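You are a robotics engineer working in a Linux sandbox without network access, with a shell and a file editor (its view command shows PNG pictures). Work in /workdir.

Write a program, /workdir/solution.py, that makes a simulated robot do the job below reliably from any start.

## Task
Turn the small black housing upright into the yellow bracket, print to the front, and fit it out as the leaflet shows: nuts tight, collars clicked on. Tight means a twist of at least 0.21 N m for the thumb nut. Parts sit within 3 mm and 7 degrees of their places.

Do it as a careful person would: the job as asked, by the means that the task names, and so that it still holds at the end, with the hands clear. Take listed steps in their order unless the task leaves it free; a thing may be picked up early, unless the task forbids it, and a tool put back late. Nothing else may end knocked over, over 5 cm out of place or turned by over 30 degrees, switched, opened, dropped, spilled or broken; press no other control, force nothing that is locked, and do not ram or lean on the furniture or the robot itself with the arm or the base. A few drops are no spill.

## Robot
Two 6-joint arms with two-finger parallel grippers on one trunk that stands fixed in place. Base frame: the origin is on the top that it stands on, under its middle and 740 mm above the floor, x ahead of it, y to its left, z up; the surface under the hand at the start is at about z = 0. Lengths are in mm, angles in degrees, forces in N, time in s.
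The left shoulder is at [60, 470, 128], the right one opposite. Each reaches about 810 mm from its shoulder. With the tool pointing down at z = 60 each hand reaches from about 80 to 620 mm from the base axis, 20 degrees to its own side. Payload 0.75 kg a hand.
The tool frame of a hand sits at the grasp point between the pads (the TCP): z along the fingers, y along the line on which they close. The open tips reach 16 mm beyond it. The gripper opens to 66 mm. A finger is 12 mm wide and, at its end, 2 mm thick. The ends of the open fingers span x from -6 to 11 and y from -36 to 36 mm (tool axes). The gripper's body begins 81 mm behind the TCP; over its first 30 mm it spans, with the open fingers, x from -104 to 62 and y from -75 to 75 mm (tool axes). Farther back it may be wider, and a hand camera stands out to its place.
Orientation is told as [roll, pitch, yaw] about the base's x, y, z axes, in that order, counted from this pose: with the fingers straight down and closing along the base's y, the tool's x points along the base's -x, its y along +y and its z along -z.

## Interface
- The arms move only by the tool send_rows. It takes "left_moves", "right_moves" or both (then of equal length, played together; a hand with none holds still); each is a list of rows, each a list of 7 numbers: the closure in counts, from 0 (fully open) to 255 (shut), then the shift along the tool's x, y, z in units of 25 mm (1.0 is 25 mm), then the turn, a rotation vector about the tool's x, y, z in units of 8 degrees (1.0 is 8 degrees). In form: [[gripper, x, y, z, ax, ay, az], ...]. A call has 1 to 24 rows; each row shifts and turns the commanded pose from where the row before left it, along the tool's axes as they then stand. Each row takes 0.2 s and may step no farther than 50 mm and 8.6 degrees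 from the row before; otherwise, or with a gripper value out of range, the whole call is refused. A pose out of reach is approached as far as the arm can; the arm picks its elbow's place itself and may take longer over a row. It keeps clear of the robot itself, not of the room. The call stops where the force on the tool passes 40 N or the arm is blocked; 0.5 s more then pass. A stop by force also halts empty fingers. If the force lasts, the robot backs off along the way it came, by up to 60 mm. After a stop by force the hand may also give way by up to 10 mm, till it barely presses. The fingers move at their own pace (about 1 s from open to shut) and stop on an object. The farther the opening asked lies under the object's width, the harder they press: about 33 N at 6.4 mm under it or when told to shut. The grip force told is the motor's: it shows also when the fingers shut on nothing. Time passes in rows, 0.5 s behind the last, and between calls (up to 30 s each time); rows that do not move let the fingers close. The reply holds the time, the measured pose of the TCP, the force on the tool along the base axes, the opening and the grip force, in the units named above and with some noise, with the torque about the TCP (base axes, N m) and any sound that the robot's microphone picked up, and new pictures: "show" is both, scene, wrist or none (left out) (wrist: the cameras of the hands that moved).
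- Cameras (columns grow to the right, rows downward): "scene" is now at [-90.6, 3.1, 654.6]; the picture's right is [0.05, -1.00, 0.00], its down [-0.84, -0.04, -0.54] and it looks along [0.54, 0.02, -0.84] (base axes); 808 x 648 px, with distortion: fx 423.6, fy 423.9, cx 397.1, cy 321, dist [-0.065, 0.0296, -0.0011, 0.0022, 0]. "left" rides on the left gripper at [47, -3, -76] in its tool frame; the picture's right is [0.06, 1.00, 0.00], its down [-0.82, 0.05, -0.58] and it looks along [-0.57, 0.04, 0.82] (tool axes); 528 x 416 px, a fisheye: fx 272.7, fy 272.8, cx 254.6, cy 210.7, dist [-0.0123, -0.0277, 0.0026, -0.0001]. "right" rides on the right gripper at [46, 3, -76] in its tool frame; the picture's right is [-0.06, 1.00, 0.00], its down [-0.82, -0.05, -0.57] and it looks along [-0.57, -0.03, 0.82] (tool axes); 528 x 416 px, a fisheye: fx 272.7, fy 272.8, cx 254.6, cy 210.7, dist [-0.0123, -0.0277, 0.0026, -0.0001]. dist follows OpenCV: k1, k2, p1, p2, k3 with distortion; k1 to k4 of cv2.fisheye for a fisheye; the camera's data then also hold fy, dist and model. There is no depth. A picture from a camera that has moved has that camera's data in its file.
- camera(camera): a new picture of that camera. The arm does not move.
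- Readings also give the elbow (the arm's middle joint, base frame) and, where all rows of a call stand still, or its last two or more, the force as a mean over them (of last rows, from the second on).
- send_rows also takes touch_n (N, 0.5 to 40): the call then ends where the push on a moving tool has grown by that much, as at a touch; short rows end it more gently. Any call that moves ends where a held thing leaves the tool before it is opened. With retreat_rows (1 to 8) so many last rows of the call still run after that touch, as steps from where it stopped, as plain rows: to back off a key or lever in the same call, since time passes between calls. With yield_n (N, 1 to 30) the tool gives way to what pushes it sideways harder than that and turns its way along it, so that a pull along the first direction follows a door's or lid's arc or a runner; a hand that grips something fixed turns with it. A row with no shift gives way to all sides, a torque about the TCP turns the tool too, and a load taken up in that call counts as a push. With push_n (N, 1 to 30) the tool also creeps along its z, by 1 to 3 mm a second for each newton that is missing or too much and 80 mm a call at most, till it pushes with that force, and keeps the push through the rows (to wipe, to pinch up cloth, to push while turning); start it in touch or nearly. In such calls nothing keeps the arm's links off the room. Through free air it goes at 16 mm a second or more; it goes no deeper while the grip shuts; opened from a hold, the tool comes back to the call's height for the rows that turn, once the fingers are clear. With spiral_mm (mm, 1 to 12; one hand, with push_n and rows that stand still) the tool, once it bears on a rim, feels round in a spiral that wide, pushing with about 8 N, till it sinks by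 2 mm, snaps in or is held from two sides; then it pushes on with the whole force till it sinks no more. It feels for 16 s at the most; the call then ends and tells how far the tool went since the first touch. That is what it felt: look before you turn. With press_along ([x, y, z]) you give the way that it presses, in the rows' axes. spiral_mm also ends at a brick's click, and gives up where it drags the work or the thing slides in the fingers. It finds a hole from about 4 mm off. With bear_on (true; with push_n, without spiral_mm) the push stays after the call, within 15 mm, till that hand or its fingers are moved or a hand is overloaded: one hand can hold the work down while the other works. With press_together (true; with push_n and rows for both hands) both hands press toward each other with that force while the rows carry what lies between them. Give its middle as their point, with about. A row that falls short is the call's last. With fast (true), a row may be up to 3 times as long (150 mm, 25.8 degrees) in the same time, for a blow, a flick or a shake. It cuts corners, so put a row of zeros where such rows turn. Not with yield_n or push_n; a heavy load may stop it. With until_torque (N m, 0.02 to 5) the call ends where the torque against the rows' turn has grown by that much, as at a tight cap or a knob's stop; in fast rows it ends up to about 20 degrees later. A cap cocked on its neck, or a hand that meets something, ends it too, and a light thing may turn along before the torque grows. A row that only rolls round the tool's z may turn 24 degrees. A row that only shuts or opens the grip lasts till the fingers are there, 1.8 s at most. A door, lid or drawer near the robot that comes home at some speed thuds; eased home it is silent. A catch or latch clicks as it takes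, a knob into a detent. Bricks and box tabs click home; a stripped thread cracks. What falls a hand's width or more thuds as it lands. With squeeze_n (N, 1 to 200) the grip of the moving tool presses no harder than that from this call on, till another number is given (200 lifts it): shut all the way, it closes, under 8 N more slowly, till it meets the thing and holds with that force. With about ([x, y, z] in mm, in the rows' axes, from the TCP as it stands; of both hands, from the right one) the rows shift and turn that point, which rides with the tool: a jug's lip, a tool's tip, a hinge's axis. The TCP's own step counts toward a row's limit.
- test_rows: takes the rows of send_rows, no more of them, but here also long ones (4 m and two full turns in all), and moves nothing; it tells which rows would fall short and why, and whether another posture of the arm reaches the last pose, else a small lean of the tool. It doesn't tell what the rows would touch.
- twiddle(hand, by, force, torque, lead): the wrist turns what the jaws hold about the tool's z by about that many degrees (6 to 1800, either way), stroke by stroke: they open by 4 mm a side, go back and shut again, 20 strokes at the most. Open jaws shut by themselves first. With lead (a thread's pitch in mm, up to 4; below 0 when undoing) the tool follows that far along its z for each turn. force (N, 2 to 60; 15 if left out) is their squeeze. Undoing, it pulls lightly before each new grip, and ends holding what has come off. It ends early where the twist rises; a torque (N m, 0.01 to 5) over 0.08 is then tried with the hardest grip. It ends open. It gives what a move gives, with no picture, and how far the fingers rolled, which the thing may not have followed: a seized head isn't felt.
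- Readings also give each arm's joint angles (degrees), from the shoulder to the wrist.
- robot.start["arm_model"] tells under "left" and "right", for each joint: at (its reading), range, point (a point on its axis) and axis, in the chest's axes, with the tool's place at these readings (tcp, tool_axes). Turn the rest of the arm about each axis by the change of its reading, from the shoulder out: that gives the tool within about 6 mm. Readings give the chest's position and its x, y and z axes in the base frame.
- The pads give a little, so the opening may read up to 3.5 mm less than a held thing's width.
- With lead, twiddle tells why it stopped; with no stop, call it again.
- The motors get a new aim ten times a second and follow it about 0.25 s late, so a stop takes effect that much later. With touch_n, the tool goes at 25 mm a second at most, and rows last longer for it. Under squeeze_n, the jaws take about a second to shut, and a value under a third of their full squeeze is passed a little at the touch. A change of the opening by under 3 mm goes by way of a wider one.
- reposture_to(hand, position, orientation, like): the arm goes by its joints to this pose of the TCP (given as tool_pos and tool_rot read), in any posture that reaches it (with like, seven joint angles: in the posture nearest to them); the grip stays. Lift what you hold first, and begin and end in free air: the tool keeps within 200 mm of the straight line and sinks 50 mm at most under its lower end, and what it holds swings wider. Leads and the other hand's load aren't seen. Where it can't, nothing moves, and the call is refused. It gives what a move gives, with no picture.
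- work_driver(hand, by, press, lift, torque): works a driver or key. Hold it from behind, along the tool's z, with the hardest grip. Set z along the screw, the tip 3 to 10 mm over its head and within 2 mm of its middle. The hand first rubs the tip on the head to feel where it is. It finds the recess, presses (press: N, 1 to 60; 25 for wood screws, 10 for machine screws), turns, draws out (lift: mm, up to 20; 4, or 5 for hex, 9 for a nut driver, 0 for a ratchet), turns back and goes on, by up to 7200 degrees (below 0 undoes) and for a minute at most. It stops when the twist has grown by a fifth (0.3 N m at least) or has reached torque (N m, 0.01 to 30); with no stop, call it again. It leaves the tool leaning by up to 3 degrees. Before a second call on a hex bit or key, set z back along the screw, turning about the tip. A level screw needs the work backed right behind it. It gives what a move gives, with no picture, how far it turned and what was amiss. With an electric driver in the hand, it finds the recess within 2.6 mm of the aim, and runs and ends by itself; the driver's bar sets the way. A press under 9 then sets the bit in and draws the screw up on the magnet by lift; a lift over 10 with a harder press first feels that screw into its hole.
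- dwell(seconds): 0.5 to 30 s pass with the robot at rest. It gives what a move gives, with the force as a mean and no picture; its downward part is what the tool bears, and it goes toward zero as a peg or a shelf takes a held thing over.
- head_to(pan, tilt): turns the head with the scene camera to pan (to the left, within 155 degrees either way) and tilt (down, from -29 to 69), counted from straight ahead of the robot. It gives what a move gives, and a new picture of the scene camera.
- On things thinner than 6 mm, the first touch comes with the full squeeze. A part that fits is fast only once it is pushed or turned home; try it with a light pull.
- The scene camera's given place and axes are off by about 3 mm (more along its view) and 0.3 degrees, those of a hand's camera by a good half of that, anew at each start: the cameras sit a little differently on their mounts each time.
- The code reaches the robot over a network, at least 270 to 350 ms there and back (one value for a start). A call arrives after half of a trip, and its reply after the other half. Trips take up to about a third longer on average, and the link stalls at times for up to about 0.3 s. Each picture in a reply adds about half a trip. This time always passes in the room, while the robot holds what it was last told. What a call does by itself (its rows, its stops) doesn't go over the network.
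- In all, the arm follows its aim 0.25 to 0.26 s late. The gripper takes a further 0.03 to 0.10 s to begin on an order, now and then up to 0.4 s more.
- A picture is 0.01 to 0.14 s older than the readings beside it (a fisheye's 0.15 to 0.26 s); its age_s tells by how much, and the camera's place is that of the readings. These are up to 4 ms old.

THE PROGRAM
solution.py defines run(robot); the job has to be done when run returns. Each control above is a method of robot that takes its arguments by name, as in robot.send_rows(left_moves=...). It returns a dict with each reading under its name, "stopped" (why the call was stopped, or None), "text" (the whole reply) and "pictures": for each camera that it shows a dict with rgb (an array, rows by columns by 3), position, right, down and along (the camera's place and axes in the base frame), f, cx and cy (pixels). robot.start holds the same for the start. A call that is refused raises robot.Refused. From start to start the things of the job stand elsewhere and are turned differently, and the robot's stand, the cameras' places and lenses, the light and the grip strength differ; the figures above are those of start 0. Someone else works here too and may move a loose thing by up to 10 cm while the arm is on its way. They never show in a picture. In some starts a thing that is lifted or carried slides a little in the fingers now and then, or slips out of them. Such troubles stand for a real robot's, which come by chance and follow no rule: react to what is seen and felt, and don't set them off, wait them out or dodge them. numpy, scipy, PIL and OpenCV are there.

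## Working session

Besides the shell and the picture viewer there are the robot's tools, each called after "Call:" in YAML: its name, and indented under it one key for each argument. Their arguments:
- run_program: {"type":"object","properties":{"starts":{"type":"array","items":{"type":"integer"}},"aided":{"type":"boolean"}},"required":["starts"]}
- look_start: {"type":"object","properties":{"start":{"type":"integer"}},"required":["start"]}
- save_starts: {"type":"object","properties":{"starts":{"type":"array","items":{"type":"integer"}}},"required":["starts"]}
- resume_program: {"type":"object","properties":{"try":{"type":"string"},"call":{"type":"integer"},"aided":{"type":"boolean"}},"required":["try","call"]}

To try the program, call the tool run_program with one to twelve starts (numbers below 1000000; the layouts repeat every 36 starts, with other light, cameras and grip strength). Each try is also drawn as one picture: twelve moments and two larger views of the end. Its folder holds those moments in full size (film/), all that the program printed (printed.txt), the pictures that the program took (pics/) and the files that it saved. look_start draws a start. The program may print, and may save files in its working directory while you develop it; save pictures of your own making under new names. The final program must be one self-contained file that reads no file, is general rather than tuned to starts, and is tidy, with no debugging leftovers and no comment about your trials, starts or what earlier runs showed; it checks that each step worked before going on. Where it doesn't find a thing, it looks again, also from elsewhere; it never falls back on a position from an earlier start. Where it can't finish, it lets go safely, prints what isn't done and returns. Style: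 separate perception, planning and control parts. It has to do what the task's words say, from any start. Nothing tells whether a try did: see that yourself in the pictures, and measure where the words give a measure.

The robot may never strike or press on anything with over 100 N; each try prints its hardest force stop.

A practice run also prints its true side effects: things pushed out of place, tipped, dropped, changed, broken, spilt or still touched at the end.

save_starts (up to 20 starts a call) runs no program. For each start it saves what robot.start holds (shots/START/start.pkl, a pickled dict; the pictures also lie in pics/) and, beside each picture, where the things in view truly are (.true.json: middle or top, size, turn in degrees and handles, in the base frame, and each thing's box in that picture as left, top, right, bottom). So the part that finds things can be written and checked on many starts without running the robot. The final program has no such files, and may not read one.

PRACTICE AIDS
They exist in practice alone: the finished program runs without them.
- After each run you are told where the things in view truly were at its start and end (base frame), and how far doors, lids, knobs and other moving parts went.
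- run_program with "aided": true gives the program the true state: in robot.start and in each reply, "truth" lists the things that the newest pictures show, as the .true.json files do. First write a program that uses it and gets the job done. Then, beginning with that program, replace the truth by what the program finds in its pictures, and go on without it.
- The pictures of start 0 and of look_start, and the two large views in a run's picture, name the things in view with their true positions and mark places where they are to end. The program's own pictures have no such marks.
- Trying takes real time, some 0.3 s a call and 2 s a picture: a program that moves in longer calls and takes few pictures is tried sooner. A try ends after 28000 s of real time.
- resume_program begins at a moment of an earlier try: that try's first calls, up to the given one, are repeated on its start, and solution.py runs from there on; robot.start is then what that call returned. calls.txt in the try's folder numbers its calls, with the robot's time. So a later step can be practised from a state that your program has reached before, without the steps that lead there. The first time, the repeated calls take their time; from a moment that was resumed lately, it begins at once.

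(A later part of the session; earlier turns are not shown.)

```bash
cd /workdir/dev; cat src/45_choose.py src/47_bench.py
```

```text
def pointing(target, yaw, pitch, point=TIP):
    """The tool pose that brings a point of the tool frame to a target."""
    rotation = tool_rotation(yaw, pitch)
    return pose(np.asarray(target) - rotation @ point, rotation)


def leaning(tool, pivot, toward, angle):
    return nudge(np.r_[0, 0, 0, angle * np.cross(UP, toward)], pivot) @ tool


# Pitches of a grasp in the thing's frame, each with the effort that it costs.
ANY_PITCH = {0: 0, -12: 0.5, 12: 1, 22: 3, -22: 3.5, 32: 6, -32: 8, 42: 12, -42: 14, -50: 20}
FITTING_PITCH = {0: 0, 12: 0.5, -12: 1.5, 22: 3, 32: 6, -22: 9, -32: 24}  # the flatter the camera looks, the worse it aims
TURNING_PITCH = {-48: 0, 48: 2, -40: 2, 40: 4, -55: 4, 55: 4}
LYING_PITCH = {90: 0, -90: 0, 78: 2, -78: 2}
HEAD_DOWN_PITCH = {180 - pitch: effort for pitch, effort in TURNING_PITCH.items()}


def grasps(kind, frame, pitches):
    """The ways to grip a thing in a pose with the fingers level: their effort, their yaw and the tool's pose in its frame."""
    yaws = range(0, 360, 15) if Thing(kind, frame).spins_freely else (90, 270) if abs(frame[2, 1]) > 0.7 else (0, 180)
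    for (pitch, effort), yaw in itertools.product(pitches.items(), yaws):
        grip, tip = np.array(kind.grip, float), TIP
        if kind.round and pitches in (TURNING_PITCH, HEAD_DOWN_PITCH):
            grip[2], tip = max(grip[2], 9) if pitches is TURNING_PITCH else kind.height - 9, TIP - 4 * UP
        if pitches is LYING_PITCH:
            grip, tip = kind.lying_grip or kind.middle, TIP - 4 * UP
        yield effort, yaw, pointing(grip, yaw, pitch, tip)


def pick_up_lift(kind, tool):
    """How far a hand has to rise for what it has gripped to hang free."""
    return max(30.0, kind.swing + 10 - carry(tool, TIP)[2])


@dataclass
class Transfer:
    side: str
    grasp: np.ndarray  # the tool's pose in the thing's frame
    goal: np.ndarray   # the thing's pose at the end
    effort: float


def total_effort(plan):
    return sum(transfer.effort + 8 for transfer in plan)


class Chooser:
    """Picks the arm and the grasp that take a thing from one pose to another, shunning tool poses that have failed."""

    def __init__(self, linkages, bodies, kind, failed=()):
        self.kind, self.failed = kind, failed
        self.around = {(side, extra): Surroundings(linkage, bodies, min(FULL_OPENING, kind.width + extra))
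                       for side, linkage in linkages.items() for extra in (8, 18)}
        self.known = {}

    def effort(self, side, tool, lift=None):
        """How awkward it is to come down to a tool pose, to pick up or, by `lift`, to put down; infinite if it cannot be done."""
        key = (side, lift, *np.round(tool[:3].ravel(), 1))
            rise = lift or max(45, pick_up_lift(self.kind, tool))
            self.known[key] = self._effort(self.around[side, 8 if lift else 18], tool, rise)
            if not lift and self.known[key] > 25:
                self.known[key] = min(self.known[key], 15 + self._effort(self.around[side, 8], tool, rise))
            for step in (difference(tool, failed) for hand, failed in self.failed if hand == side):
                self.known[key] += 30 * np.exp(-np.sum((step / [25, 25, 100, 20, 20, 35]) ** 2))

    @staticmethod
    def _effort(around, tool, lift):
        tools = [shifted(tool, height * UP) for height in np.linspace(0, lift, 2 + int(lift / 80))]
        postures = [around.linkage.posture(each) for each in tools]
        slack = min(posture.slack for posture in postures)
        if slack < 4 or tool[2, 2] > -0.55:
            return np.inf
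        clear = min(around.clearance(each, posture, 14, table=False) for each, posture in zip(tools, postures))
        if clear < 0:
            return np.inf
        *_, roll, bend, twist = np.abs(postures[0].joints)
        reach = np.hypot(*(tool[:3, 3] - around.linkage.shoulder)[:2])
        return (30 / (clear + 1) + 0.4 * max(0, 25 - slack) + 0.12 * max(0, reach - 610)
                + 0.03 * roll + 0.02 * twist + 0.4 * max(0, 35 - bend))

    def best(self, start, goal, pitches, lift):
        """The easiest transfer, or None."""
        spins = range(0, 360, 15) if Thing(self.kind, goal).spins_freely else (0,)
        best = Transfer('', pose(), goal, np.inf)
        for side, (base, yaw, grasp) in itertools.product(('left', 'right'), grasps(self.kind, start, pitches)):
            if base < best.effort and (effort := base + self.effort(side, start @ grasp)) < best.effort:
                for end in (goal @ pose(rotation=turn((spin - yaw * self.kind.round) * UP)) for spin in spins):
                    if (total := effort + self.effort(side, end @ grasp, lift)) < best.effort:
                        best = Transfer(side, grasp, end, total)
        return best if best.side else None

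    def easiest(self, frame, pitches, lift=None):
        """The least effort of getting at a thing in a pose, and the arm for it."""
        return min((base + self.effort(side, frame @ grasp, lift), side)
                   for side in ('left', 'right') for base, _, grasp in grasps(self.kind, frame, pitches))

    def spots(self, ends, sides):
        """Free places on the table, the handiest first for a way between two ends and for the arms that serve them."""
        grid = np.array([(x, y, 12.0) for x in range(30, 500, 20) for y in range(-400, 401, 20)])
        around = self.around[sides[0], 8]
        room, headroom = around.room(grid) - self.kind.radius, around.room(grid + 108 * UP)
        cost = 0.3 * np.maximum(0, 50 - room) + 0.15 * np.maximum(0, 120 - headroom)
        cost += 0.01 * sum(np.linalg.norm(grid - end[:3, 3], axis=1) for end in ends)
        for side, easy in zip(sides, (540, 480)):
            reach = np.linalg.norm(grid[:, :2] - self.around[side, 8].linkage.shoulder[:2], axis=1)
            cost += 0.1 * np.maximum(0, reach - easy) + 0.1 * np.maximum(0, 270 - reach)
        cost[room < 18] = np.inf
        for _ in range(12):
            if np.isfinite(cost.min()):
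                best = grid[np.argmin(cost)]
                cost[np.linalg.norm(grid - best, axis=1) < 45] = np.inf
                yield best

    def stops(self, spot, rest):
        """The poses in which the thing can rest on a spot."""
        thing = Thing(self.kind, self.kind.resting(rest, spot))
        return [thing.pose] if thing.spins_freely else [thing.turned(yaw).pose for yaw in range(0, 360, 30)]

    def plan(self, start, goal, pitches, lift):
        """The first transfers toward the goal: one if that does, else two with a stop on the table. Empty if there are none.

        A thing that lies is stood up at the stop; one that stands on its head is laid on its side first.
        """
        upright, head_down = start[2, 2] > 0.9, start[2, 2] < -0.9
        direct = self.best(start, goal, pitches, lift) if upright else None
        if direct and direct.effort < 28:
            return [direct]
        plans = [[direct]] if direct else []
        first_pitches = ANY_PITCH if upright else HEAD_DOWN_PITCH if head_down else TURNING_PITCH
        efforts, sides = zip(self.easiest(start, first_pitches), self.easiest(goal, pitches, lift))
        for spot in self.spots((start, goal), sides) if np.isfinite(efforts).all() else ():
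            for stop in self.stops(spot, LYING if head_down else STANDING):
                second = self.best(stop, pose(spot * [1, 1, 0]), TURNING_PITCH, 30) if head_down else self.best(stop, goal, pitches, lift)
                if first := second and self.best(start, stop, first_pitches, 30):
                    plans.append([first, second])
            if len(plans) > 2:
                break
        return min(plans, key=total_effort, default=[])

    def plan_shifting(self, start, goal, pitches, lift):
        """The transfers for a thing that cannot be stood up where it lies: the first moves it as it lies."""
        thing, (effort, side) = Thing(self.kind, start), self.easiest(start, LYING_PITCH)
        for spot in self.spots((start, goal), (side, side)) if np.isfinite(effort) else ():
            for yaw in (0, 45, -45, 90, -90, 180):
                stop = shifted(thing.turned(yaw).pose, (spot - thing.middle) * [1, 1, 0])
                if self.around[side, 8].room(carry(stop, self.kind.shape.points)).min() > 15:
                    if (first := self.best(start, stop, LYING_PITCH, 30)) and (rest := self.plan(stop, goal, pitches, lift)):
                        return [first, *rest]
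        return []

    def ways_down(self, side, tool, in_hand):
        """Poses on the table in which a hand can leave what it holds."""
        for rest in self.kind.rests:
            for spot in self.spots([tool], (side, side)):
                thing = Thing(self.kind, self.kind.resting(rest, spot))
                effort, yaw = min((self.effort(side, thing.turned(yaw).pose @ inverse(in_hand), 30), yaw) for yaw in range(0, 360, 15))
                if np.isfinite(effort):
                    yield thing.turned(yaw).pose


def plan_strokes(surroundings, grip, outward):
    """The tool pose from which the last joint can turn a nut farthest, and by how much.

    The hand leans `outward` where the housing leaves too little room.
    """
    options = []
    for lean in (0, 3, 5, 7):
        tools = [leaning(pointing(grip, yaw, 0, FINGER_TIP * UP), grip, outward, lean) for yaw in range(360, 0, -6)]
        postures = [surroundings.linkage.posture(tool) for tool in tools]
        free = [posture.slack > 3 and surroundings.clearance(tool, posture, 5) > 2 for tool, posture in zip(tools, postures)]
        for first in np.flatnonzero(free):
            count = 0
            while count < 28 and free[(first + count + 1) % 60]:
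                count += 1
            middle = postures[first].joints[5] + 3 * count
            if count > 3:
                options.append((6 * count - 5 * lean - 0.01 * abs(middle), first, tools[first], 6.0 * count))
    return max(options, key=lambda option: option[:2])[2:] if options else (None, 0.0)


@dataclass(eq=False)
class Step:
    """One part to be fitted."""
    name: str
    kind: Kind
    place: np.ndarray     # the pose in which the hand leaves it, in the frame of its base
    entry: float          # how far above that it first meets what it goes into or onto
    within: float         # how near it has to get before the hand may let go
    base: str = ''        # the step whose part it goes into or onto, if not the bracket
    snug: bool = False    # whether it has so little play that it has to be tipped in
    point: tuple = (0, 0, 0)  # the point of the part that has to be lined up best
    pitches: dict = field(default_factory=lambda: FITTING_PITCH)
    aside: tuple = (0, 0, 0)  # how far the part keeps to the side, in its own frame, until it is nearly down
    sinks: float = 0.0        # how far it goes on down after the hand has left it


def assembly_steps():
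    """The leaflet's steps in their order."""
    sides = (('right', -1), ('left', 1))
    towers = (('short', SHORT_MOUTH), ('tall', TALL_MOUTH))
    steps = [Step('housing', HOUSING, pose(POCKET_FLOOR * UP), WALL_TOP - POCKET_FLOOR, 4, pitches={-10: 0, 0: 1, -20: 2, 10: 3, -30: 5})]
    steps += [Step(f'{name} toe clamp', CLAMP, pose([0, s * (STUD_Y - CLAMP_HOLE + 0.5), PEDESTAL_TOP], turn(90 * s * UP)),
                   STUD_TOP - PEDESTAL_TOP, 2, point=(CLAMP_HOLE, 0, 0), aside=(6, 0, 0)) for name, s in sides]
    steps += [Step(f'{name} thumb nut', NUT, pose([0, s * STUD_Y, STUD_TOP - 9.5]), 9.5, 3) for name, s in sides]
    steps += [Step('spring', SPRING, pose(TALL_MOUTH - 32 * UP), 32, 12, 'housing', snug=True, sinks=41.5),
              Step('slider', SLIDER, pose(TALL_MOUTH - 7.5 * UP), 7.5, 3.5, 'housing', snug=True, sinks=21.5)]
    steps += [Step(f'{name} spout', SPOUT, pose(mouth - 14 * UP), 14, 2, 'housing', snug=True) for name, mouth in towers]
    steps += [Step(f'{name} collar', COLLAR, pose(2 * UP), 48, 8, f'{name} spout', point=(0, 0, 17)) for name, _ in towers]
    return steps


class Bench:
    """What is known of the things on the table, and what is still to be done with them."""

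    def __init__(self, linkages):
        self.linkages = linkages
        self.fixtures = [(robot_shape([linkage.shoulder for linkage in linkages.values()]), pose())]
        self.steps = assembly_steps()
        self.bracket = self.leaflet = None
        self.loose = []
        self.fitted = {}
        self.presumed = None  # a part that has left the hand near its place, but has not been seen there yet
        self.failed = []      # arms and tool poses that have led to trouble
        self.disproved = []   # parts that the scene camera showed, but a hand's camera did not
        self.lost = {}        # for a kind, where the last part that went missing was
        self.fallen = set()   # kinds of which a part may have fallen, and so may rest in any way

    @property
    def placed(self):
        return [thing for thing in (*self.fitted.values(), self.presumed) if thing]

    @property
    def to_do(self):
        return [step for step in self.steps if step.name not in self.fitted]

    def parts(self, kind):
        return [thing for thing in self.loose if thing.kind is kind]

    def lacks(self, kind):
        return len(self.parts(kind)) < sum(step.kind is kind for step in self.to_do)

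    def clutter(self, *without):
        return [thing.body for thing in self.loose + self.placed if thing not in without]

    def bodies(self, *without):
        return self.fixtures + [thing.body for thing in (self.bracket, self.leaflet) if thing] + self.clutter(*without)

    def goal(self, step):
        return self.fitted.get(step.base, self.bracket).pose @ step.place

    def take_in(self, picture):
        """Finds the things in a scene picture; those that it cannot show stay where they were. Returns its top view."""
        view = TopView(picture, self.fixtures + [thing.body for thing in self.placed], self.disproved)
        if not self.bracket:
            self.bracket = find_bracket(view)
        if self.bracket:
            view.cover(self.bracket.body)
        self.leaflet, = view.find([LEAFLET], [self.leaflet] if self.leaflet else []) or [self.leaflet]
        if self.leaflet:
            view.cover(self.leaflet.body)
        for colour in ('black', 'orange', 'yellow', 'green', 'grey'):
            known = [thing for thing in self.loose if thing.kind.colour == colour]
            hidden = [thing for thing in known if view.visible_share(thing) < 0.8]
            for thing in hidden:
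                view.cover(thing.body)
            found = view.find([step.kind for step in self.to_do if step.kind.colour == colour], [thing for thing in known if thing not in hidden])
            self.loose = [thing for thing in self.loose if thing not in known]
            self.loose += [thing for thing in found if Surroundings(None, self.bodies(), 0).room([thing.middle])[0] > 2]
            for thing in hidden:
                self.loose += [thing] * self.lacks(thing.kind)
            self.lost.update((thing.kind, thing.middle) for thing in known if not any(map(thing.resembles, self.loose)))
        return view

    def find_wall(self, picture):
        """Takes it that a wall stands right behind the table."""
        self.fixtures[1:] = [(wall_shape(TopView(picture, self.fixtures[:1]).far_edge()), pose())]

    def search_in(self, picture, own):
        """Takes in the missing parts that a hand's picture shows beyond doubt. Returns the top view of what it shows well."""
        view = TopView(picture, self.bodies() + own)
        inner = cv2.erode(view.free, np.ones((21, 21)))
        for kind in filter(self.lacks, PARTS):
            for thing in view.find([kind] * 3):
                others = self.bodies() + own
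                seen = by_edges(picture, silhouettes(picture, thing, others, kind.rests * (kind in self.fallen)), others, 5, 0.35)
                self.loose += [seen] if seen and self.lacks(kind) else []
        view.free = inner
        return view

    def disprove(self, thing):
        self.loose.remove(thing)
        self.disproved.append(thing)
        self.lost[thing.kind] = thing.middle

    def chooser(self, thing, more=()):
        return Chooser(self.linkages, self.bodies(thing) + list(more), thing.kind, self.failed)

    def transfers(self, thing, step):
        chooser, job = self.chooser(thing), (thing.pose, self.goal(step), step.pitches, step.entry + 24)
        return chooser.plan(*job) or chooser.plan_shifting(*job)

    def plan(self, step):
        """The loose part that is easiest to bring to a step's place, and the transfers for it."""
        for _ in range(5):
            options = [(thing, self.transfers(thing, step)) for thing in self.parts(step.kind)]
            thing, plan = min((option for option in options if option[1]), default=(None, []), key=lambda option: total_effort(option[1]))
            if not plan or self.can_carry(thing, plan[0], step.entry + 24 if len(plan) == 1 else 26):
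                break
            self.failed.append((plan[0].side, thing.pose @ plan[0].grasp))
        return thing, plan

    def can_carry(self, thing, transfer, lift):
        """Whether there is a route for a transfer."""
        around = Surroundings(self.linkages[transfer.side], self.bodies(thing), thing.kind.width, (thing.kind.shape, inverse(transfer.grasp)))
        start, end = thing.pose @ transfer.grasp, transfer.goal @ transfer.grasp
        return bool(plan_route(around, shifted(start, pick_up_lift(thing.kind, start) * UP), shifted(end, lift * UP)))

    def plan_clearing(self):
        """A part that the upright housing would put out of reach, and a transfer that takes it elsewhere first."""
        housing = [(HOUSING.shape, self.goal(self.steps[0]))]
        for thing in self.loose:
            chooser = self.chooser(thing, housing)
            if thing.kind is not HOUSING and thing.pose[2, 2] > 0.9 and chooser.easiest(thing.pose, ANY_PITCH)[0] > 40:
                side = self.chooser(thing).easiest(thing.pose, ANY_PITCH)[1]
                for spot in chooser.spots([thing.pose], (side, side)):
                    for stop in chooser.stops(spot, STANDING):
                        if chooser.easiest(stop, ANY_PITCH)[0] < 12 and (transfer := self.chooser(thing).best(thing.pose, stop, ANY_PITCH, 30)):
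                            return thing, transfer
        return None, None

    def opening_for(self, side, thing, tool):
        """How wide the fingers can be to come down around a thing."""
        for opening in thing.kind.width + np.array([20, 14, 8]):
            if Surroundings(self.linkages[side], self.bodies(), opening).clearance(tool, enough=4, table=False) > 2.5:
                break
        return opening

    def plan_turning(self, nut, grip):
        """The arm that is to turn a nut, the nearer one if it can, with the tool pose at which a stroke begins and its length."""
        outward = unit((grip - self.bracket.middle) * [1, 1, 0])
        for side in sorted(self.linkages, key=lambda side: -self.linkages[side].shoulder @ outward):
            start, stroke = plan_strokes(Surroundings(self.linkages[side], self.bodies(nut), NUT.width + 10), grip, outward)
            if stroke:
                return side, start, stroke
        return None, None, 0.0

    def views_of(self, target):
        """Arms and tool poses from which a hand's camera sees a point, the steepest first."""
        bodies = self.bodies()
        around = {side: Surroundings(linkage, bodies, FULL_OPENING) for side, linkage in self.linkages.items()}
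        for pitch, yaw, side in itertools.product((15, -10, 35, -30), (0, 45, -45, 90, -90, 135, -135, 180), around):
            view = pointing(target, yaw, pitch, CAMERA + 200 * SIGHT)
            eye = carry(view, CAMERA)
            if (around[side].linkage.posture(view).slack > 8 and around[side].clearance(view) > 20
                    and around[side].room(np.linspace(eye, target, 16)[:-3]).min() > 5):
                yield side, view

    def hiding_places(self, view):
        """Points of the table that a top view does not show."""
        grid = np.array([(x, y, 10.0) for x in range(-120, 640, 20) for y in range(-540, 541, 20)])
        return grid[~view.shows(grid) & (Surroundings(None, self.bodies(), 0).room(grid) > 12)]

    def likeliest(self, places, kind):
        """Where to look first for a missing part: amid many hiding places, and near where it was lost."""
        crowd = (cdist(places, places) < 70).sum(1)
        return places[np.argmax(np.minimum(crowd, 20) - 0.05 * np.linalg.norm(places - self.lost.get(kind, self.bracket.middle), axis=1))]


def parking_pose(linkage):
    """Out of the scene camera's and the other arm's way."""
    return pose(linkage.shoulder + [240, 0, 130], DOWN)


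def calibration_views(surroundings, bracket):
    """Tool poses from which the hand's camera sees the bracket in different ways."""
    shoulder = surroundings.linkage.shoulder
    side, ahead = np.sign(shoulder[1]), heading(bracket.middle - shoulder)
    for yaw, pitch, back, along in ((0, -20, 170, 30), (55, -15, 120, 60), (-40, -35, 110, 0), (0, 0, 100, 80),
                                    (-60, 0, 110, 90), (30, -30, 150, 30), (-20, -25, 130, 70), (20, -10, 140, 90)):
        view = pointing(carry(bracket.pose, [0, along * side, 50]), ahead + yaw * side, pitch, TIP + [0, 0, back])
        if surroundings.linkage.posture(view).slack > 5 and surroundings.clearance(view) > 30:
            yield view
```

```bash
cd /workdir/dev; cat src/50_arm.py src/40_plan.py
```

```text
# ======================================================================================
# Control: one arm
# ======================================================================================

# The twist is read with the wrist's friction in it, so these lie well above the 0.21 N m that a nut needs.
TWIST_WANTED, TWIST_ENOUGH = 0.41, 0.32


def joint_play(posture):
    """How far friction holds each joint back from its aim; the shoulder's grows with the reach."""
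    return np.array([0.13, 0.3 + 0.0017 * np.hypot(*(posture.points[3] - posture.points[0])[:2]), 0.38, 0.18, 0.2, 0.18])


def closure_for(opening):
    return 255 * (1 - np.clip(opening / FULL_OPENING, 0, 1))


class Trouble(Exception):
    """A step did not go as planned."""


class Mishap(Trouble):
    """A part may have fallen or been knocked over."""

    def __init__(self, kind, tool, message):
        super().__init__(message)
        self.kind, self.place = kind, tool[:3, 3]


class Link:
    """The robot's controls and its newest readings."""

    def __init__(self, robot):
        self.robot = robot
        self.readings = robot.start
        self.clicks = 0  # catches that were heard to take, less those heard to let go

    def call(self, control, **arguments):
        try:
            reply = getattr(self.robot, control)(**arguments)
        except self.robot.Refused as refusal:
            raise Trouble(f'{control} was refused: {refusal}') from refusal
        heard = reply.get('heard') or ''
        self.clicks += heard.count('snap') - heard.count('pop')
        if 'left_tool_pos' in reply:
            self.readings = reply
        return reply

    def picture(self, camera):
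        return Picture(self.call('camera', camera=camera)['pictures'][camera])


class Arm:
    """Moves one hand. `aim` is what the motors are told, `reading` what they tell, `tool` where the hand truly is."""

    def __init__(self, link, side):
        start = link.readings
        self.link, self.side = link, side
        self.linkage = Linkage(start['arm_model'][side], np.array(start['chest position']))
        self.error = PoseError(self.linkage)
        self.aim = self.reading
        self.told_mount = inverse(self.reading) @ Picture(start['pictures'][side]).pose
        self.mount = self.told_mount
        self.mount_doubt = np.diag([2.5, 2.5, 2.5, 0.1, 0.1, 0.1]) ** 2
        self.closure = 0.0
        self.held = None
        self.in_hand = self.as_gripped = None
        self.parked = False

    def read(self, name):
        return self.link.readings[f'{self.side}_{name}']

    @property
    def reading(self):
        return pose(self.read('tool_pos'), tool_rotation(*self.read('tool_rot')[::-1]))

    @property
    def tool(self):
        return self.error.true(self.reading)

    @property
    def opening(self):
        return self.read('width')

    @property
    def twist(self):
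        """The torque with which the hand turns what it holds."""
        return float(-np.dot(self.read('torque'), self.reading[:3, 2]))

    def send(self, rows, **options):
        """Sends shifts and turns along the tool's axes. Tells whether they all ran."""
        for first in range(0, len(rows), 24):
            batch = rows[first:first + 24]
            moves = [[float(value) for value in (self.closure, *row[:3] / 25, *row[3:] / 8)] for row in batch]
            reply = self.link.call('send_rows', **{f'{self.side}_moves': moves}, **options)
            short = reply['stopped'] or 'out of reach' in reply['text']
            for row in batch:
                self.aim = self.reading if short else self.aim @ pose(row[:3], turn(row[3:]))
            if self.held and ('left the tool' in reply['text'] or self.opening < self.held.kind.width - 9):
                kind, self.held = self.held.kind, None
                raise Mishap(kind, self.tool, f'the {kind.name} has slipped out of the fingers')
            if short:
                return False
        return True

    def play(self, aims, rest=0, **options):
        """Sends aims, and then some rows at rest. Tells whether they all ran."""
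        rows, last = [], self.aim
        for aim in aims:
            step = difference(aim, last)
            count = int(np.ceil(max(np.linalg.norm(step[:3]) / 48, np.linalg.norm(step[3:]) / 8.4, 0.1)))
            for _ in range(count):
                rows.append((step.reshape(2, 3) @ last[:3, :3]).ravel() / count)
                last = displaced(last, step / count)
        return self.send(rows + [np.zeros(6)] * rest, **options)

    def lead(self, posture):
        """By how much each joint's aim is ahead of it."""
        play = joint_play(posture)
        return np.clip(wrapped(self.linkage.posture(self.aim).joints - posture.joints), -play, play)

    def follow(self, path, touching=False):
        """Moves along true poses, leading each joint by as much as its friction holds it back."""
        posture = self.linkage.posture(self.reading)
        lead, run, aims = self.lead(posture), np.zeros(6), []
        for tool in path:
            before, posture = posture, self.linkage.posture(self.error.reading(tool))
            play, step = joint_play(posture), posture.joints - before.joints
            lead, run = np.clip(lead + play * step / 0.06, -play, play), np.clip(run + step, -1.5, 1.5)
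            aims.append(posture.bent(lead))
        arrived = self.play(aims, rest=1)
        if arrived and not touching:
            # In free air a joint trails by its play at most; the rest is gravity's, and is left out of the aim.
            posture = self.linkage.posture(self.reading)
            self.aim = posture.bent(np.where(np.abs(run) == 1.5, lead, self.lead(posture)))
        return arrived

    def relax(self):
        """Aims at where the hand is, so that it neither creeps nor presses."""
        self.play(leg(self.aim, self.reading, step=6))

    def sparing_shoulder(self, goal, point):
        """The goal, leaned a little about a point where that saves the shoulder from turning back through its play."""
        now = self.linkage.posture(self.reading)
        way = np.sign(np.round(self.lead(now)[1]))
        for angle in sorted(np.arange(-3, 3.1, 0.25), key=abs):
            leaned = nudge(np.r_[0, 0, 0, angle * now.axes[1]], carry(goal, point)) @ goal
            if way * (self.linkage.posture(self.error.reading(leaned)).joints[1] - now.joints[1]) >= 0:
                return leaned
        return goal

    def lower(self, goal, heights, point=TIP, touching=False):
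        """Comes down toward a goal in stages; each stage makes up for the miss of the one before."""
        for height in heights:
            self.follow(leg(self.tool, self.sparing_shoulder(shifted(goal, height * UP), point), step=16), touching)
            log('   lower', height, -self.miss(shifted(goal, height * UP), point), turn_vector(goal[:3, :3].T @ self.tool[:3, :3]))

    def come_down(self, goal, point=TIP):
        """Brings the open fingers down around something, anew if they overshoot. Tells whether they are near enough."""
        for _ in range(3):
            self.lower(goal, (12, 4), point)
            for _ in range(2):
                if np.linalg.norm(self.miss(goal, point)) > 1.8 and self.miss(goal, point)[2] < 1.5:
                    self.lower(goal, [0], point)
            if np.linalg.norm(self.miss(goal, point)) < 3 or self.miss(goal, point)[2] < -4:
                break
        self.relax()
        return np.linalg.norm(self.miss(goal, point) - 1.5 * UP) < 5.5

    def rise(self, height):
        self.follow(leg(self.tool, shifted(self.tool, height * UP), step=12))

    def miss(self, goal, point):
        """What a point of the tool frame still has to go to its place at the goal."""
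        return carry(goal, point) - carry(self.tool, point)

    def bear(self, aims=(), rest=0, force=2.5):
        """Follows aims, or rests, while it sinks slowly until it bears on something. Returns how far it sank."""
        before = self.linkage.posture(self.reading)
        complete = self.play(aims, rest, push_n=force, press_along=[float(value) for value in -self.tool[2, :3]])
        after = self.linkage.posture(self.reading)
        sunk, turned = (before.tool - after.tool)[2, 3], after.joints - before.joints
        if complete:
            # The aim has crept down by an amount that is not told, but a joint that has turned trails it by its play.
            self.aim = shifted(self.aim, -sunk * UP)
            self.aim[2, 3] = after.bent(np.where(np.abs(turned) > 0.3, np.sign(turned) * joint_play(after), self.lead(after)))[2, 3]
        return sunk

    def sink(self, depth):
        """Sinks by a depth, or as far as it can."""
        while depth > 0:
            rows = int(np.clip(1.6 * depth, 6, 24))
            sunk = self.bear(rest=rows)
            if sunk < 0.25 * rows:
                return
            depth -= sunk

    def feel_in(self, goal, point, within, twist=0.0):
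        """Lowers a part to a goal step by step; where it is held up, it hops and tries a little aside.

        The arm is soft, so a step that is held up presses only lightly. Tells whether the part has got there.
        """
        aim = goal
        for hop in range(14):
            height, drop = -self.miss(goal, point)[2], 4.0
            while True:
                wanted = max(height - drop, -2.0)
                self.lower(aim, [wanted], point, touching=True)
                before, height = height, -self.miss(goal, point)[2]
                log('feel', hop, -self.miss(goal, point), 'F', self.read('force'))
                if height < 0.5 or before - height < 0.35 * (before - wanted):
                    break
                drop = min(drop + 1.5, 8.0)
            if height <= within:
                break
            angle = 2.4 * hop
            aside = 0.8 * np.sqrt(hop) * np.array([np.cos(angle), np.sin(angle), 0])
            aim = nudge(np.r_[aside, 0, 0, twist * np.sin(1.7 * hop)], carry(goal, point)) @ goal
            self.follow(leg(self.tool, shifted(aim, (height + 4) * UP)))
        self.relax()
        return height <= within

    def tip_in(self, mouth, offset, depth, lean=9.0):
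        """Gets the held part into a close bore: tipped, its low edge dips in and leads it as it slides across.

        `mouth` is the pose in which it stands upright in the mouth of the bore, `offset` how far aside of that it is to pass,
        and `depth` how far it can be sure to sink while tipped. Tells whether it has gone in.
        """
        tool, end, pivot = mouth @ inverse(self.in_hand), self.in_hand[:3, 3], mouth[:3, 3]
        ahead = unit(tool[:3, 0] * [1, 1, 0])
        ahead = max((ahead, -ahead), key=lambda way: min(15, self.linkage.posture(leaning(tool, pivot, way, lean)).slack))
        aside = np.cross(UP, ahead)
        self.lower(shifted(leaning(tool, pivot, ahead, lean), offset * aside - 5 * ahead), (10, 4), end)
        self.sink(6)
        for _ in range(7):
            log('tip', offset, -self.miss(tool, end) @ np.c_[ahead, aside, UP], 'F', self.read('force'))
            if self.miss(tool, end)[2] > depth or self.miss(tool, end) @ ahead < -4:
                break
            self.bear([shifted(self.aim, 0.35 * k * ahead + 3 * np.sin(k * np.pi / 4) * aside) for k in range(1, 9)])
        log('tipped', offset, -self.miss(tool, end) @ np.c_[ahead, aside, UP], 'F', self.read('force'))
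        inside = self.miss(tool, end)[2] > 2.8
        self.relax()
        if inside:
            self.bear([leaning(self.aim, carry(self.aim, end), ahead, -lean * share) for share in np.linspace(0.2, 1, 5)])
        return inside

    def click_on(self, clicks):
        """Presses the held part down, harder and harder, until the count of clicks is reached. Tells whether it is."""
        if self.link.clicks < clicks:
            self.sink(6)
        for _ in range(9):
            if self.link.clicks >= clicks or self.read('force')[2] > 20:
                break
            self.play([shifted(self.aim, -2.5 * UP)], rest=3)
            log('   press', self.tool[:3, 3], self.read('force'))
        self.relax()
        return self.link.clicks >= clicks

    def roll(self, opening, angle, pace=24.0, **options):
        """Sets the fingers, then turns the last joint alone. Tells whether it turned all the way."""
        self.closure = closure_for(opening)
        count = int(abs(angle) // pace) + 1
        return self.send([np.zeros(6)] + [np.r_[0, 0, 0, angle / count * UP]] * count, **options)

    def tighten(self, room):
        """Turns what the fingers hold in small steps, on over its knurls, until it is tight. Returns the greatest twist."""
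        most = 0.0
        for count in range(int(room / 3)):
            self.play([self.aim @ pose(rotation=turn(3 * UP))], rest=2)
            most = max(most, self.twist)
            log('   tighten', round(self.twist, 2), self.opening)
            if most > TWIST_WANTED or count > 3 and most < 0.12 or self.opening < NUT.width / 2:
                break
        self.relax()
        return most

    def set_fingers(self, opening):
        self.closure = closure_for(opening)
        self.play([], rest=1)

    def take(self, thing, grip):
        """Notes that the fingers have shut on a point of a thing, which has drawn that into their middle."""
        self.held, self.in_hand = thing, inverse(self.tool) @ thing.pose
        self.in_hand[1, 3] -= carry(self.in_hand, grip)[1]
        self.as_gripped = self.in_hand

    def let_go(self):
        """Opens a little and draws the fingers off the held thing."""
        thing, self.held = Thing(self.held.kind, self.tool @ self.in_hand), None
        self.relax()
        self.set_fingers(thing.kind.width + 10)
        self.rise(thing.top - carry(self.tool, TIP)[2] + 22)

    def look(self):
        """A picture of the hand's camera, placed where the camera is believed to be."""
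        picture = self.link.picture(self.side)
        picture.reading = picture.pose @ inverse(self.told_mount)
        self.place_camera(picture)
        return picture

    def place_camera(self, picture):
        picture.tool = self.error.true(picture.reading)
        picture.pose = picture.tool @ self.mount

    def own_bodies(self, picture):
        """The fingers and what they hold."""
        bodies = [(finger_shape(self.opening), picture.tool)]
        return bodies + ([(self.held.kind.shape, picture.tool @ self.in_hand)] if self.held else [])

    def calibrate_mount(self, picture):
        """Finds the camera's place on the gripper from where it sees the open fingers."""
        picture.pose = self.mount
        fit = fit_fingers(picture, self.opening, self.mount_doubt)
        if fit.score > 0.6:
            self.mount = inverse(fit.motion) @ self.mount
            self.mount_doubt = np.linalg.inv(np.linalg.inv(self.mount_doubt) + fit.information)
        self.place_camera(picture)
        return fit

    def localise(self, picture, fixed, others):
        """Learns where the hand is from the fixed bodies in its picture."""
        doubt = self.error.doubt(picture.reading)
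        blur = np.sqrt(np.trace(doubt[:3, :3])) * 1.5 + np.sqrt(np.trace(doubt[3:, 3:])) * 5
        fit = fit_edges(picture, fixed, others + self.own_bodies(picture), picture.tool[:3, 3], 4 * doubt + np.diag([1, 1, 1, 0.1, 0.1, 0.1]),
                        search=int(np.clip(2 * blur, 8, 44)), reaches=(10, 6, 4, 2.5) if blur > 8 else (5, 3, 2))
        if fit.score > 0.5 and fit.count > 40:
            self.error.learn(picture.reading, fit.information, -fit.evidence, [0.15, 0.15, 0.15, 0.05, 0.05, 0.05])
            self.place_camera(picture)
        return fit


# ======================================================================================
# Planning: reach, clearance and routes
# ======================================================================================

DOWN = np.diag([-1.0, 1.0, -1.0])


def tool_rotation(yaw, pitch=0.0, roll=0.0):
    """A negative pitch leans the wrist toward the camera's side."""
    return Rotation.from_euler('xyz', np.transpose([roll, pitch, yaw]), degrees=True).as_matrix() @ DOWN


def tool_angles(tool):
    """Yaw, pitch and roll of a tool pose."""
    return Rotation.from_matrix(tool[:3, :3] @ DOWN).as_euler('xyz', degrees=True)[::-1]


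@dataclass
class Posture:
    joints: np.ndarray
    points: np.ndarray  # a point on each joint's axis
    axes: np.ndarray
    slack: float        # distance from the nearest limit of reach, in mm or degrees
    tool: np.ndarray

    def bent(self, angles):
        """The tool's pose after each joint has turned on by its angle."""
        tool = self.tool
        for point, axis, angle in zip(self.points[::-1], self.axes[::-1], angles[::-1]):
            tool = nudge(np.r_[0, 0, 0, angle * axis], point) @ tool
        return tool


class Linkage:
    """Kinematics of one arm: a turntable, a shoulder, an elbow and a three-axis wrist."""

    def __init__(self, model, chest):
        points = np.array(model['point']) + chest
        self.shoulder = points[1]
        self.upper = np.linalg.norm(points[3] - points[1])
        self.fore = np.linalg.norm(points[5] - points[3])
        self.hand = np.linalg.norm(np.array(model['tcp']) + chest - points[5])
        self.crank = angle_between(points[3] - points[1], UP) - model['at'][1]
        self.limits = np.array(model['range'], float)[[0, 1, 3, 4, 5, 6]]
        self.limits[4, 0] = 8.0

    def posture(self, tool):
        wrist = tool[:3, 3] - self.hand * tool[:3, 2]
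        span = wrist - self.shoulder
        length = np.linalg.norm(span)
        spare = self.upper + self.fore - 4 - length
        length = np.clip(length, 50, self.upper + self.fore - 0.1)
        at_shoulder = np.degrees(np.arccos((self.upper ** 2 + length ** 2 - self.fore ** 2) / (2 * self.upper * length)))
        at_elbow = np.degrees(np.arccos((self.upper ** 2 + self.fore ** 2 - length ** 2) / (2 * self.upper * self.fore)))
        lean = angle_between(span, UP) - at_shoulder
        table = turn([0, 0, heading(span)])
        elbow = self.shoulder + table @ turn([0, lean, 0]) @ UP * self.upper
        forearm = table @ turn([0, lean + 90 - at_elbow, 0])
        z, y = forearm.T @ tool[:3, 2], forearm.T @ tool[:3, 1]
        roll, bend = np.degrees(np.arctan2(z[1], -z[2])), np.degrees(np.arccos(np.clip(z[0], -1, 1)))
        y = turn([0, -bend, 0]) @ turn([-roll, 0, 0]) @ y
        joints = np.array([heading(span), lean - self.crank, 180 - at_elbow + self.crank, roll, bend, heading(y[1:])])
        x, y, z = carry(tool, [-6, 0, -71]) - self.shoulder * [1, 1, 0]
        off_foot = np.linalg.norm([x, y, max(0, z - 62)]) - 170  # the robot keeps its gripper this far from the arm's foot
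        slack = min(spare, off_foot, np.hypot(*span[:2]) / 2 - 45, *(joints - self.limits[:, 0]), *(self.limits[:, 1] - joints))
        axes = [UP, table[:, 1], table[:, 1], forearm[:, 0], forearm @ turn([roll, 0, 0])[:, 1], tool[:3, 2]]
        return Posture(joints, np.array([self.shoulder, self.shoulder, elbow, wrist, wrist, wrist]), np.array(axes), slack, tool)


def gripper_spheres(opening):
    """Rows of x, y, z and radius in the tool frame that cover the gripper."""
    spheres = [(47, 0, -76, 14), (0, 0, -135, 38), (0, 0, -168, 38), (0, 0, -200, 38)]
    spheres += [(x, y, z, 12) for x in (-92, -66) for y in (-11, 11) for z in (-93, -115)]
    spheres += [(x * (1 - abs(y) / 150), y, -93, 12) for x in (-22, 22) for y in (-63, -42, -21, 0, 21, 42, 63)]
    for z, x0, x1, y0, y1 in ((15, -2, 8, 1, 2), (0, -8, 11, 2, 9), (-15, -14, 14, 3, 16), (-30, -19, 17, 4, 23),
                              (-45, -25, 20, 6, 30), (-65, -25, 25, 7, 36)):
        spheres += [(x, s * (opening / 2 + y), z, 0) for s in (-1, 1) for x in (x0, (x0 + x1) / 2, x1) for y in (y0, y1)]
    spheres = np.array(spheres, float)
    spheres[:, 3] += np.clip((FINGER_TIP - spheres[:, 2]) / 25, 0.1, 4)  # the farther from the tips, the less is known
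    return spheres


class Surroundings:
    """What one arm has to keep clear of, with the gripper as it is and with what it holds."""

    def __init__(self, linkage, bodies, opening, load=None):
        self.linkage = linkage
        placed = [(solid, frame) for shape, frame in bodies for solid in shape.solids if np.ptp(solid.corners, axis=0).min() > 1]
        self.solids = [(solid, inverse(frame)) for solid, frame in placed]
        self.bounds = np.array([(*carry(frame, solid.centre), solid.radius) for solid, frame in placed])
        self.spheres = gripper_spheres(opening)
        if load is not None:
            shape, frame = load
            points = carry(frame, shape.points[::max(1, len(shape.points) // 120)])
            self.spheres = np.vstack([self.spheres, np.c_[points, np.zeros(len(points))]])

    def gaps(self, tool, posture=None, enough=40.0, table=True):
        """Distances of the arm from each solid and from the table, up to `enough`."""
        _, shoulder, elbow, wrist = (posture or self.linkage.posture(tool)).points[:4]
        share = np.linspace(0, 1, 9)[:, None]
        points = np.vstack([carry(tool, self.spheres[:, :3]), wrist + share * (elbow - wrist), elbow + share[:6] * (shoulder - elbow)])
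        radii = np.r_[self.spheres[:, 3], np.full(15, 36.0)]
        heights = points[:, 2] - radii
        gaps = np.r_[np.full(len(self.solids), np.inf), heights.min() if table else heights[radii > 2].min()]
        rough = cdist(self.bounds[:, :3], points) - radii - self.bounds[:, 3:]
        for n in np.flatnonzero(rough.min(1) < enough):
            (solid, frame), near = self.solids[n], rough[n] < enough
            gaps[n] = np.maximum(solid.distance(carry(frame, points[near])) - radii[near], rough[n, near]).min()
        return np.minimum(gaps, enough)

    def clearance(self, tool, posture=None, enough=40.0, table=True):
        return self.gaps(tool, posture, enough, table).min()

    def room(self, points):
        """Distance of each point from everything."""
        return np.min([solid.distance(carry(frame, points)) for solid, frame in self.solids], 0)

    def lowest(self, tool):
        return (carry(tool, self.spheres[:, :3])[:, 2] - self.spheres[:, 3]).min()

    def passable(self, start, path, margins):
        """Whether the arm can go from a pose along a path, and keep the margins that go with each pose of that."""
        joints = np.tile(self.linkage.posture(start).joints, (len(path) + 1, 1))
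        for n in sorted(range(len(path)), key=lambda n: (n + 1) * 0.618 % 1):  # spread out, to meet a hindrance soon
            posture = self.linkage.posture(path[n])
            if posture.slack < -1 or np.any(self.gaps(path[n], posture, np.max(margins[n]) + 1) < margins[n]):
                return False
            joints[n + 1] = posture.joints
        return np.all(np.abs(np.diff(joints, axis=0)) < 45)


def leg(start, goal, way=0, step=26.0):
    """Poses along a straight line, without the first; `way` adds a full turn of yaw."""
    begin = tool_angles(start)
    change = wrapped(tool_angles(goal) - begin) + [360 * way, 0, 0]
    shift = goal[:3, 3] - start[:3, 3]
    count = int(max(1, np.ceil(np.linalg.norm(shift) / step), np.ceil(np.linalg.norm(change) / 7)))
    shares = np.arange(1, count + 1)[:, None] / count
    return list(map(pose, start[:3, 3] + shares * shift, tool_rotation(*(begin + shares * change).T)))


def plain_route(surroundings, start, goal):
    """The shortest clear route that rises, crosses (in a bow if need be) and sinks; None if there is none.

    It rather crosses above the height of the loose parts, for they may have been moved.
    """
    ends = np.array([surroundings.gaps(start), surroundings.gaps(goal)]) - 2
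    here, there = start[:3, 3], goal[:3, 3]
    inward = unit(surroundings.linkage.shoulder * [1, 1, 0] - (here + there) / 2 * [1, 1, 0])
    aside = np.cross(UP, unit((there - here) * [1, 1, 0]))
    long_way = -int(np.sign(wrapped(tool_angles(goal)[0] - tool_angles(start)[0])))
    heights = (0, 20, 45, 80, 120, 170, 230)
    low = [60 - surroundings.lowest(end) if np.linalg.norm((there - here)[:2]) > 40 else 0 for end in (start, goal)]
    options = [(rise + sink + 3 * max(0, low[0] - rise) + 3 * max(0, low[1] - sink) + 1.5 * np.linalg.norm(bow) + 200 * abs(way)
                + 0.2 * abs(here[2] + rise - there[2] - sink), rise, sink, bow, way)
               for rise, sink in itertools.product(heights, repeat=2)
               for bow in (np.zeros(3), 80 * inward, 90 * aside, -90 * aside, 180 * aside, -180 * aside)
               for way in (0, long_way)]
    options.sort(key=lambda option: option[0])
    for margin in (20.0, 12.0, 6.0):
        ups = {rise: leg(start, shifted(start, rise * UP)) if rise else [] for rise in heights}
        downs = {sink: leg(shifted(goal, sink * UP), goal, step=20.0) if sink else [] for sink in heights}
        ups = {rise: up for rise, up in ups.items() if surroundings.passable(start, up, [min(margin, *ends[0])] * len(up))}
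        downs = {sink: down for sink, down in downs.items()
                 if surroundings.passable(shifted(goal, sink * UP), down, [min(margin, *ends[1])] * len(down))}
        for _, rise, sink, bow, way in options:
            if rise not in ups or sink not in downs:
                continue
            top = shifted(start, rise * UP)
            across = leg(top, shifted(goal, sink * UP), way, 18.0 if bow.any() else 26.0)
            across = [shifted(tool, bow * np.sin(np.pi * (n + 1) / len(across))) for n, tool in enumerate(across)]
            margins = [(ends + 0.25 * cdist([here, there], [tool[:3, 3]])).min(0).clip(max=margin) for tool in across]
            if surroundings.passable(top, across, margins):
                return ups[rise] + across + downs[sink]
    return None


def way_out(surroundings, tool):
    """The poses from one in a tight place straight to the roomiest place nearby."""
    margin = min(8, surroundings.clearance(tool) - 2)
    ways = [leg(tool, shifted(tool, [x, y, rise]), step=12.0) for x, y in arc(0, 0, 90, count=12) for rise in (40, 0)]
    ways = [way for way in ways if surroundings.passable(tool, way, [margin] * len(way))]
    return [tool] + max(ways, key=lambda way: surroundings.clearance(way[-1], enough=80, table=False), default=[])


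def plan_route(surroundings, start, goal):
    """A clear route, if need be one that leaves and enters tight places sideways; None if there is none."""
    if route := plain_route(surroundings, start, goal):
        return route
    out, back = way_out(surroundings, start), way_out(surroundings, goal)
    route = plain_route(surroundings, out[-1], back[-1])
    return route and out[1:] + route + back[-2::-1]
```

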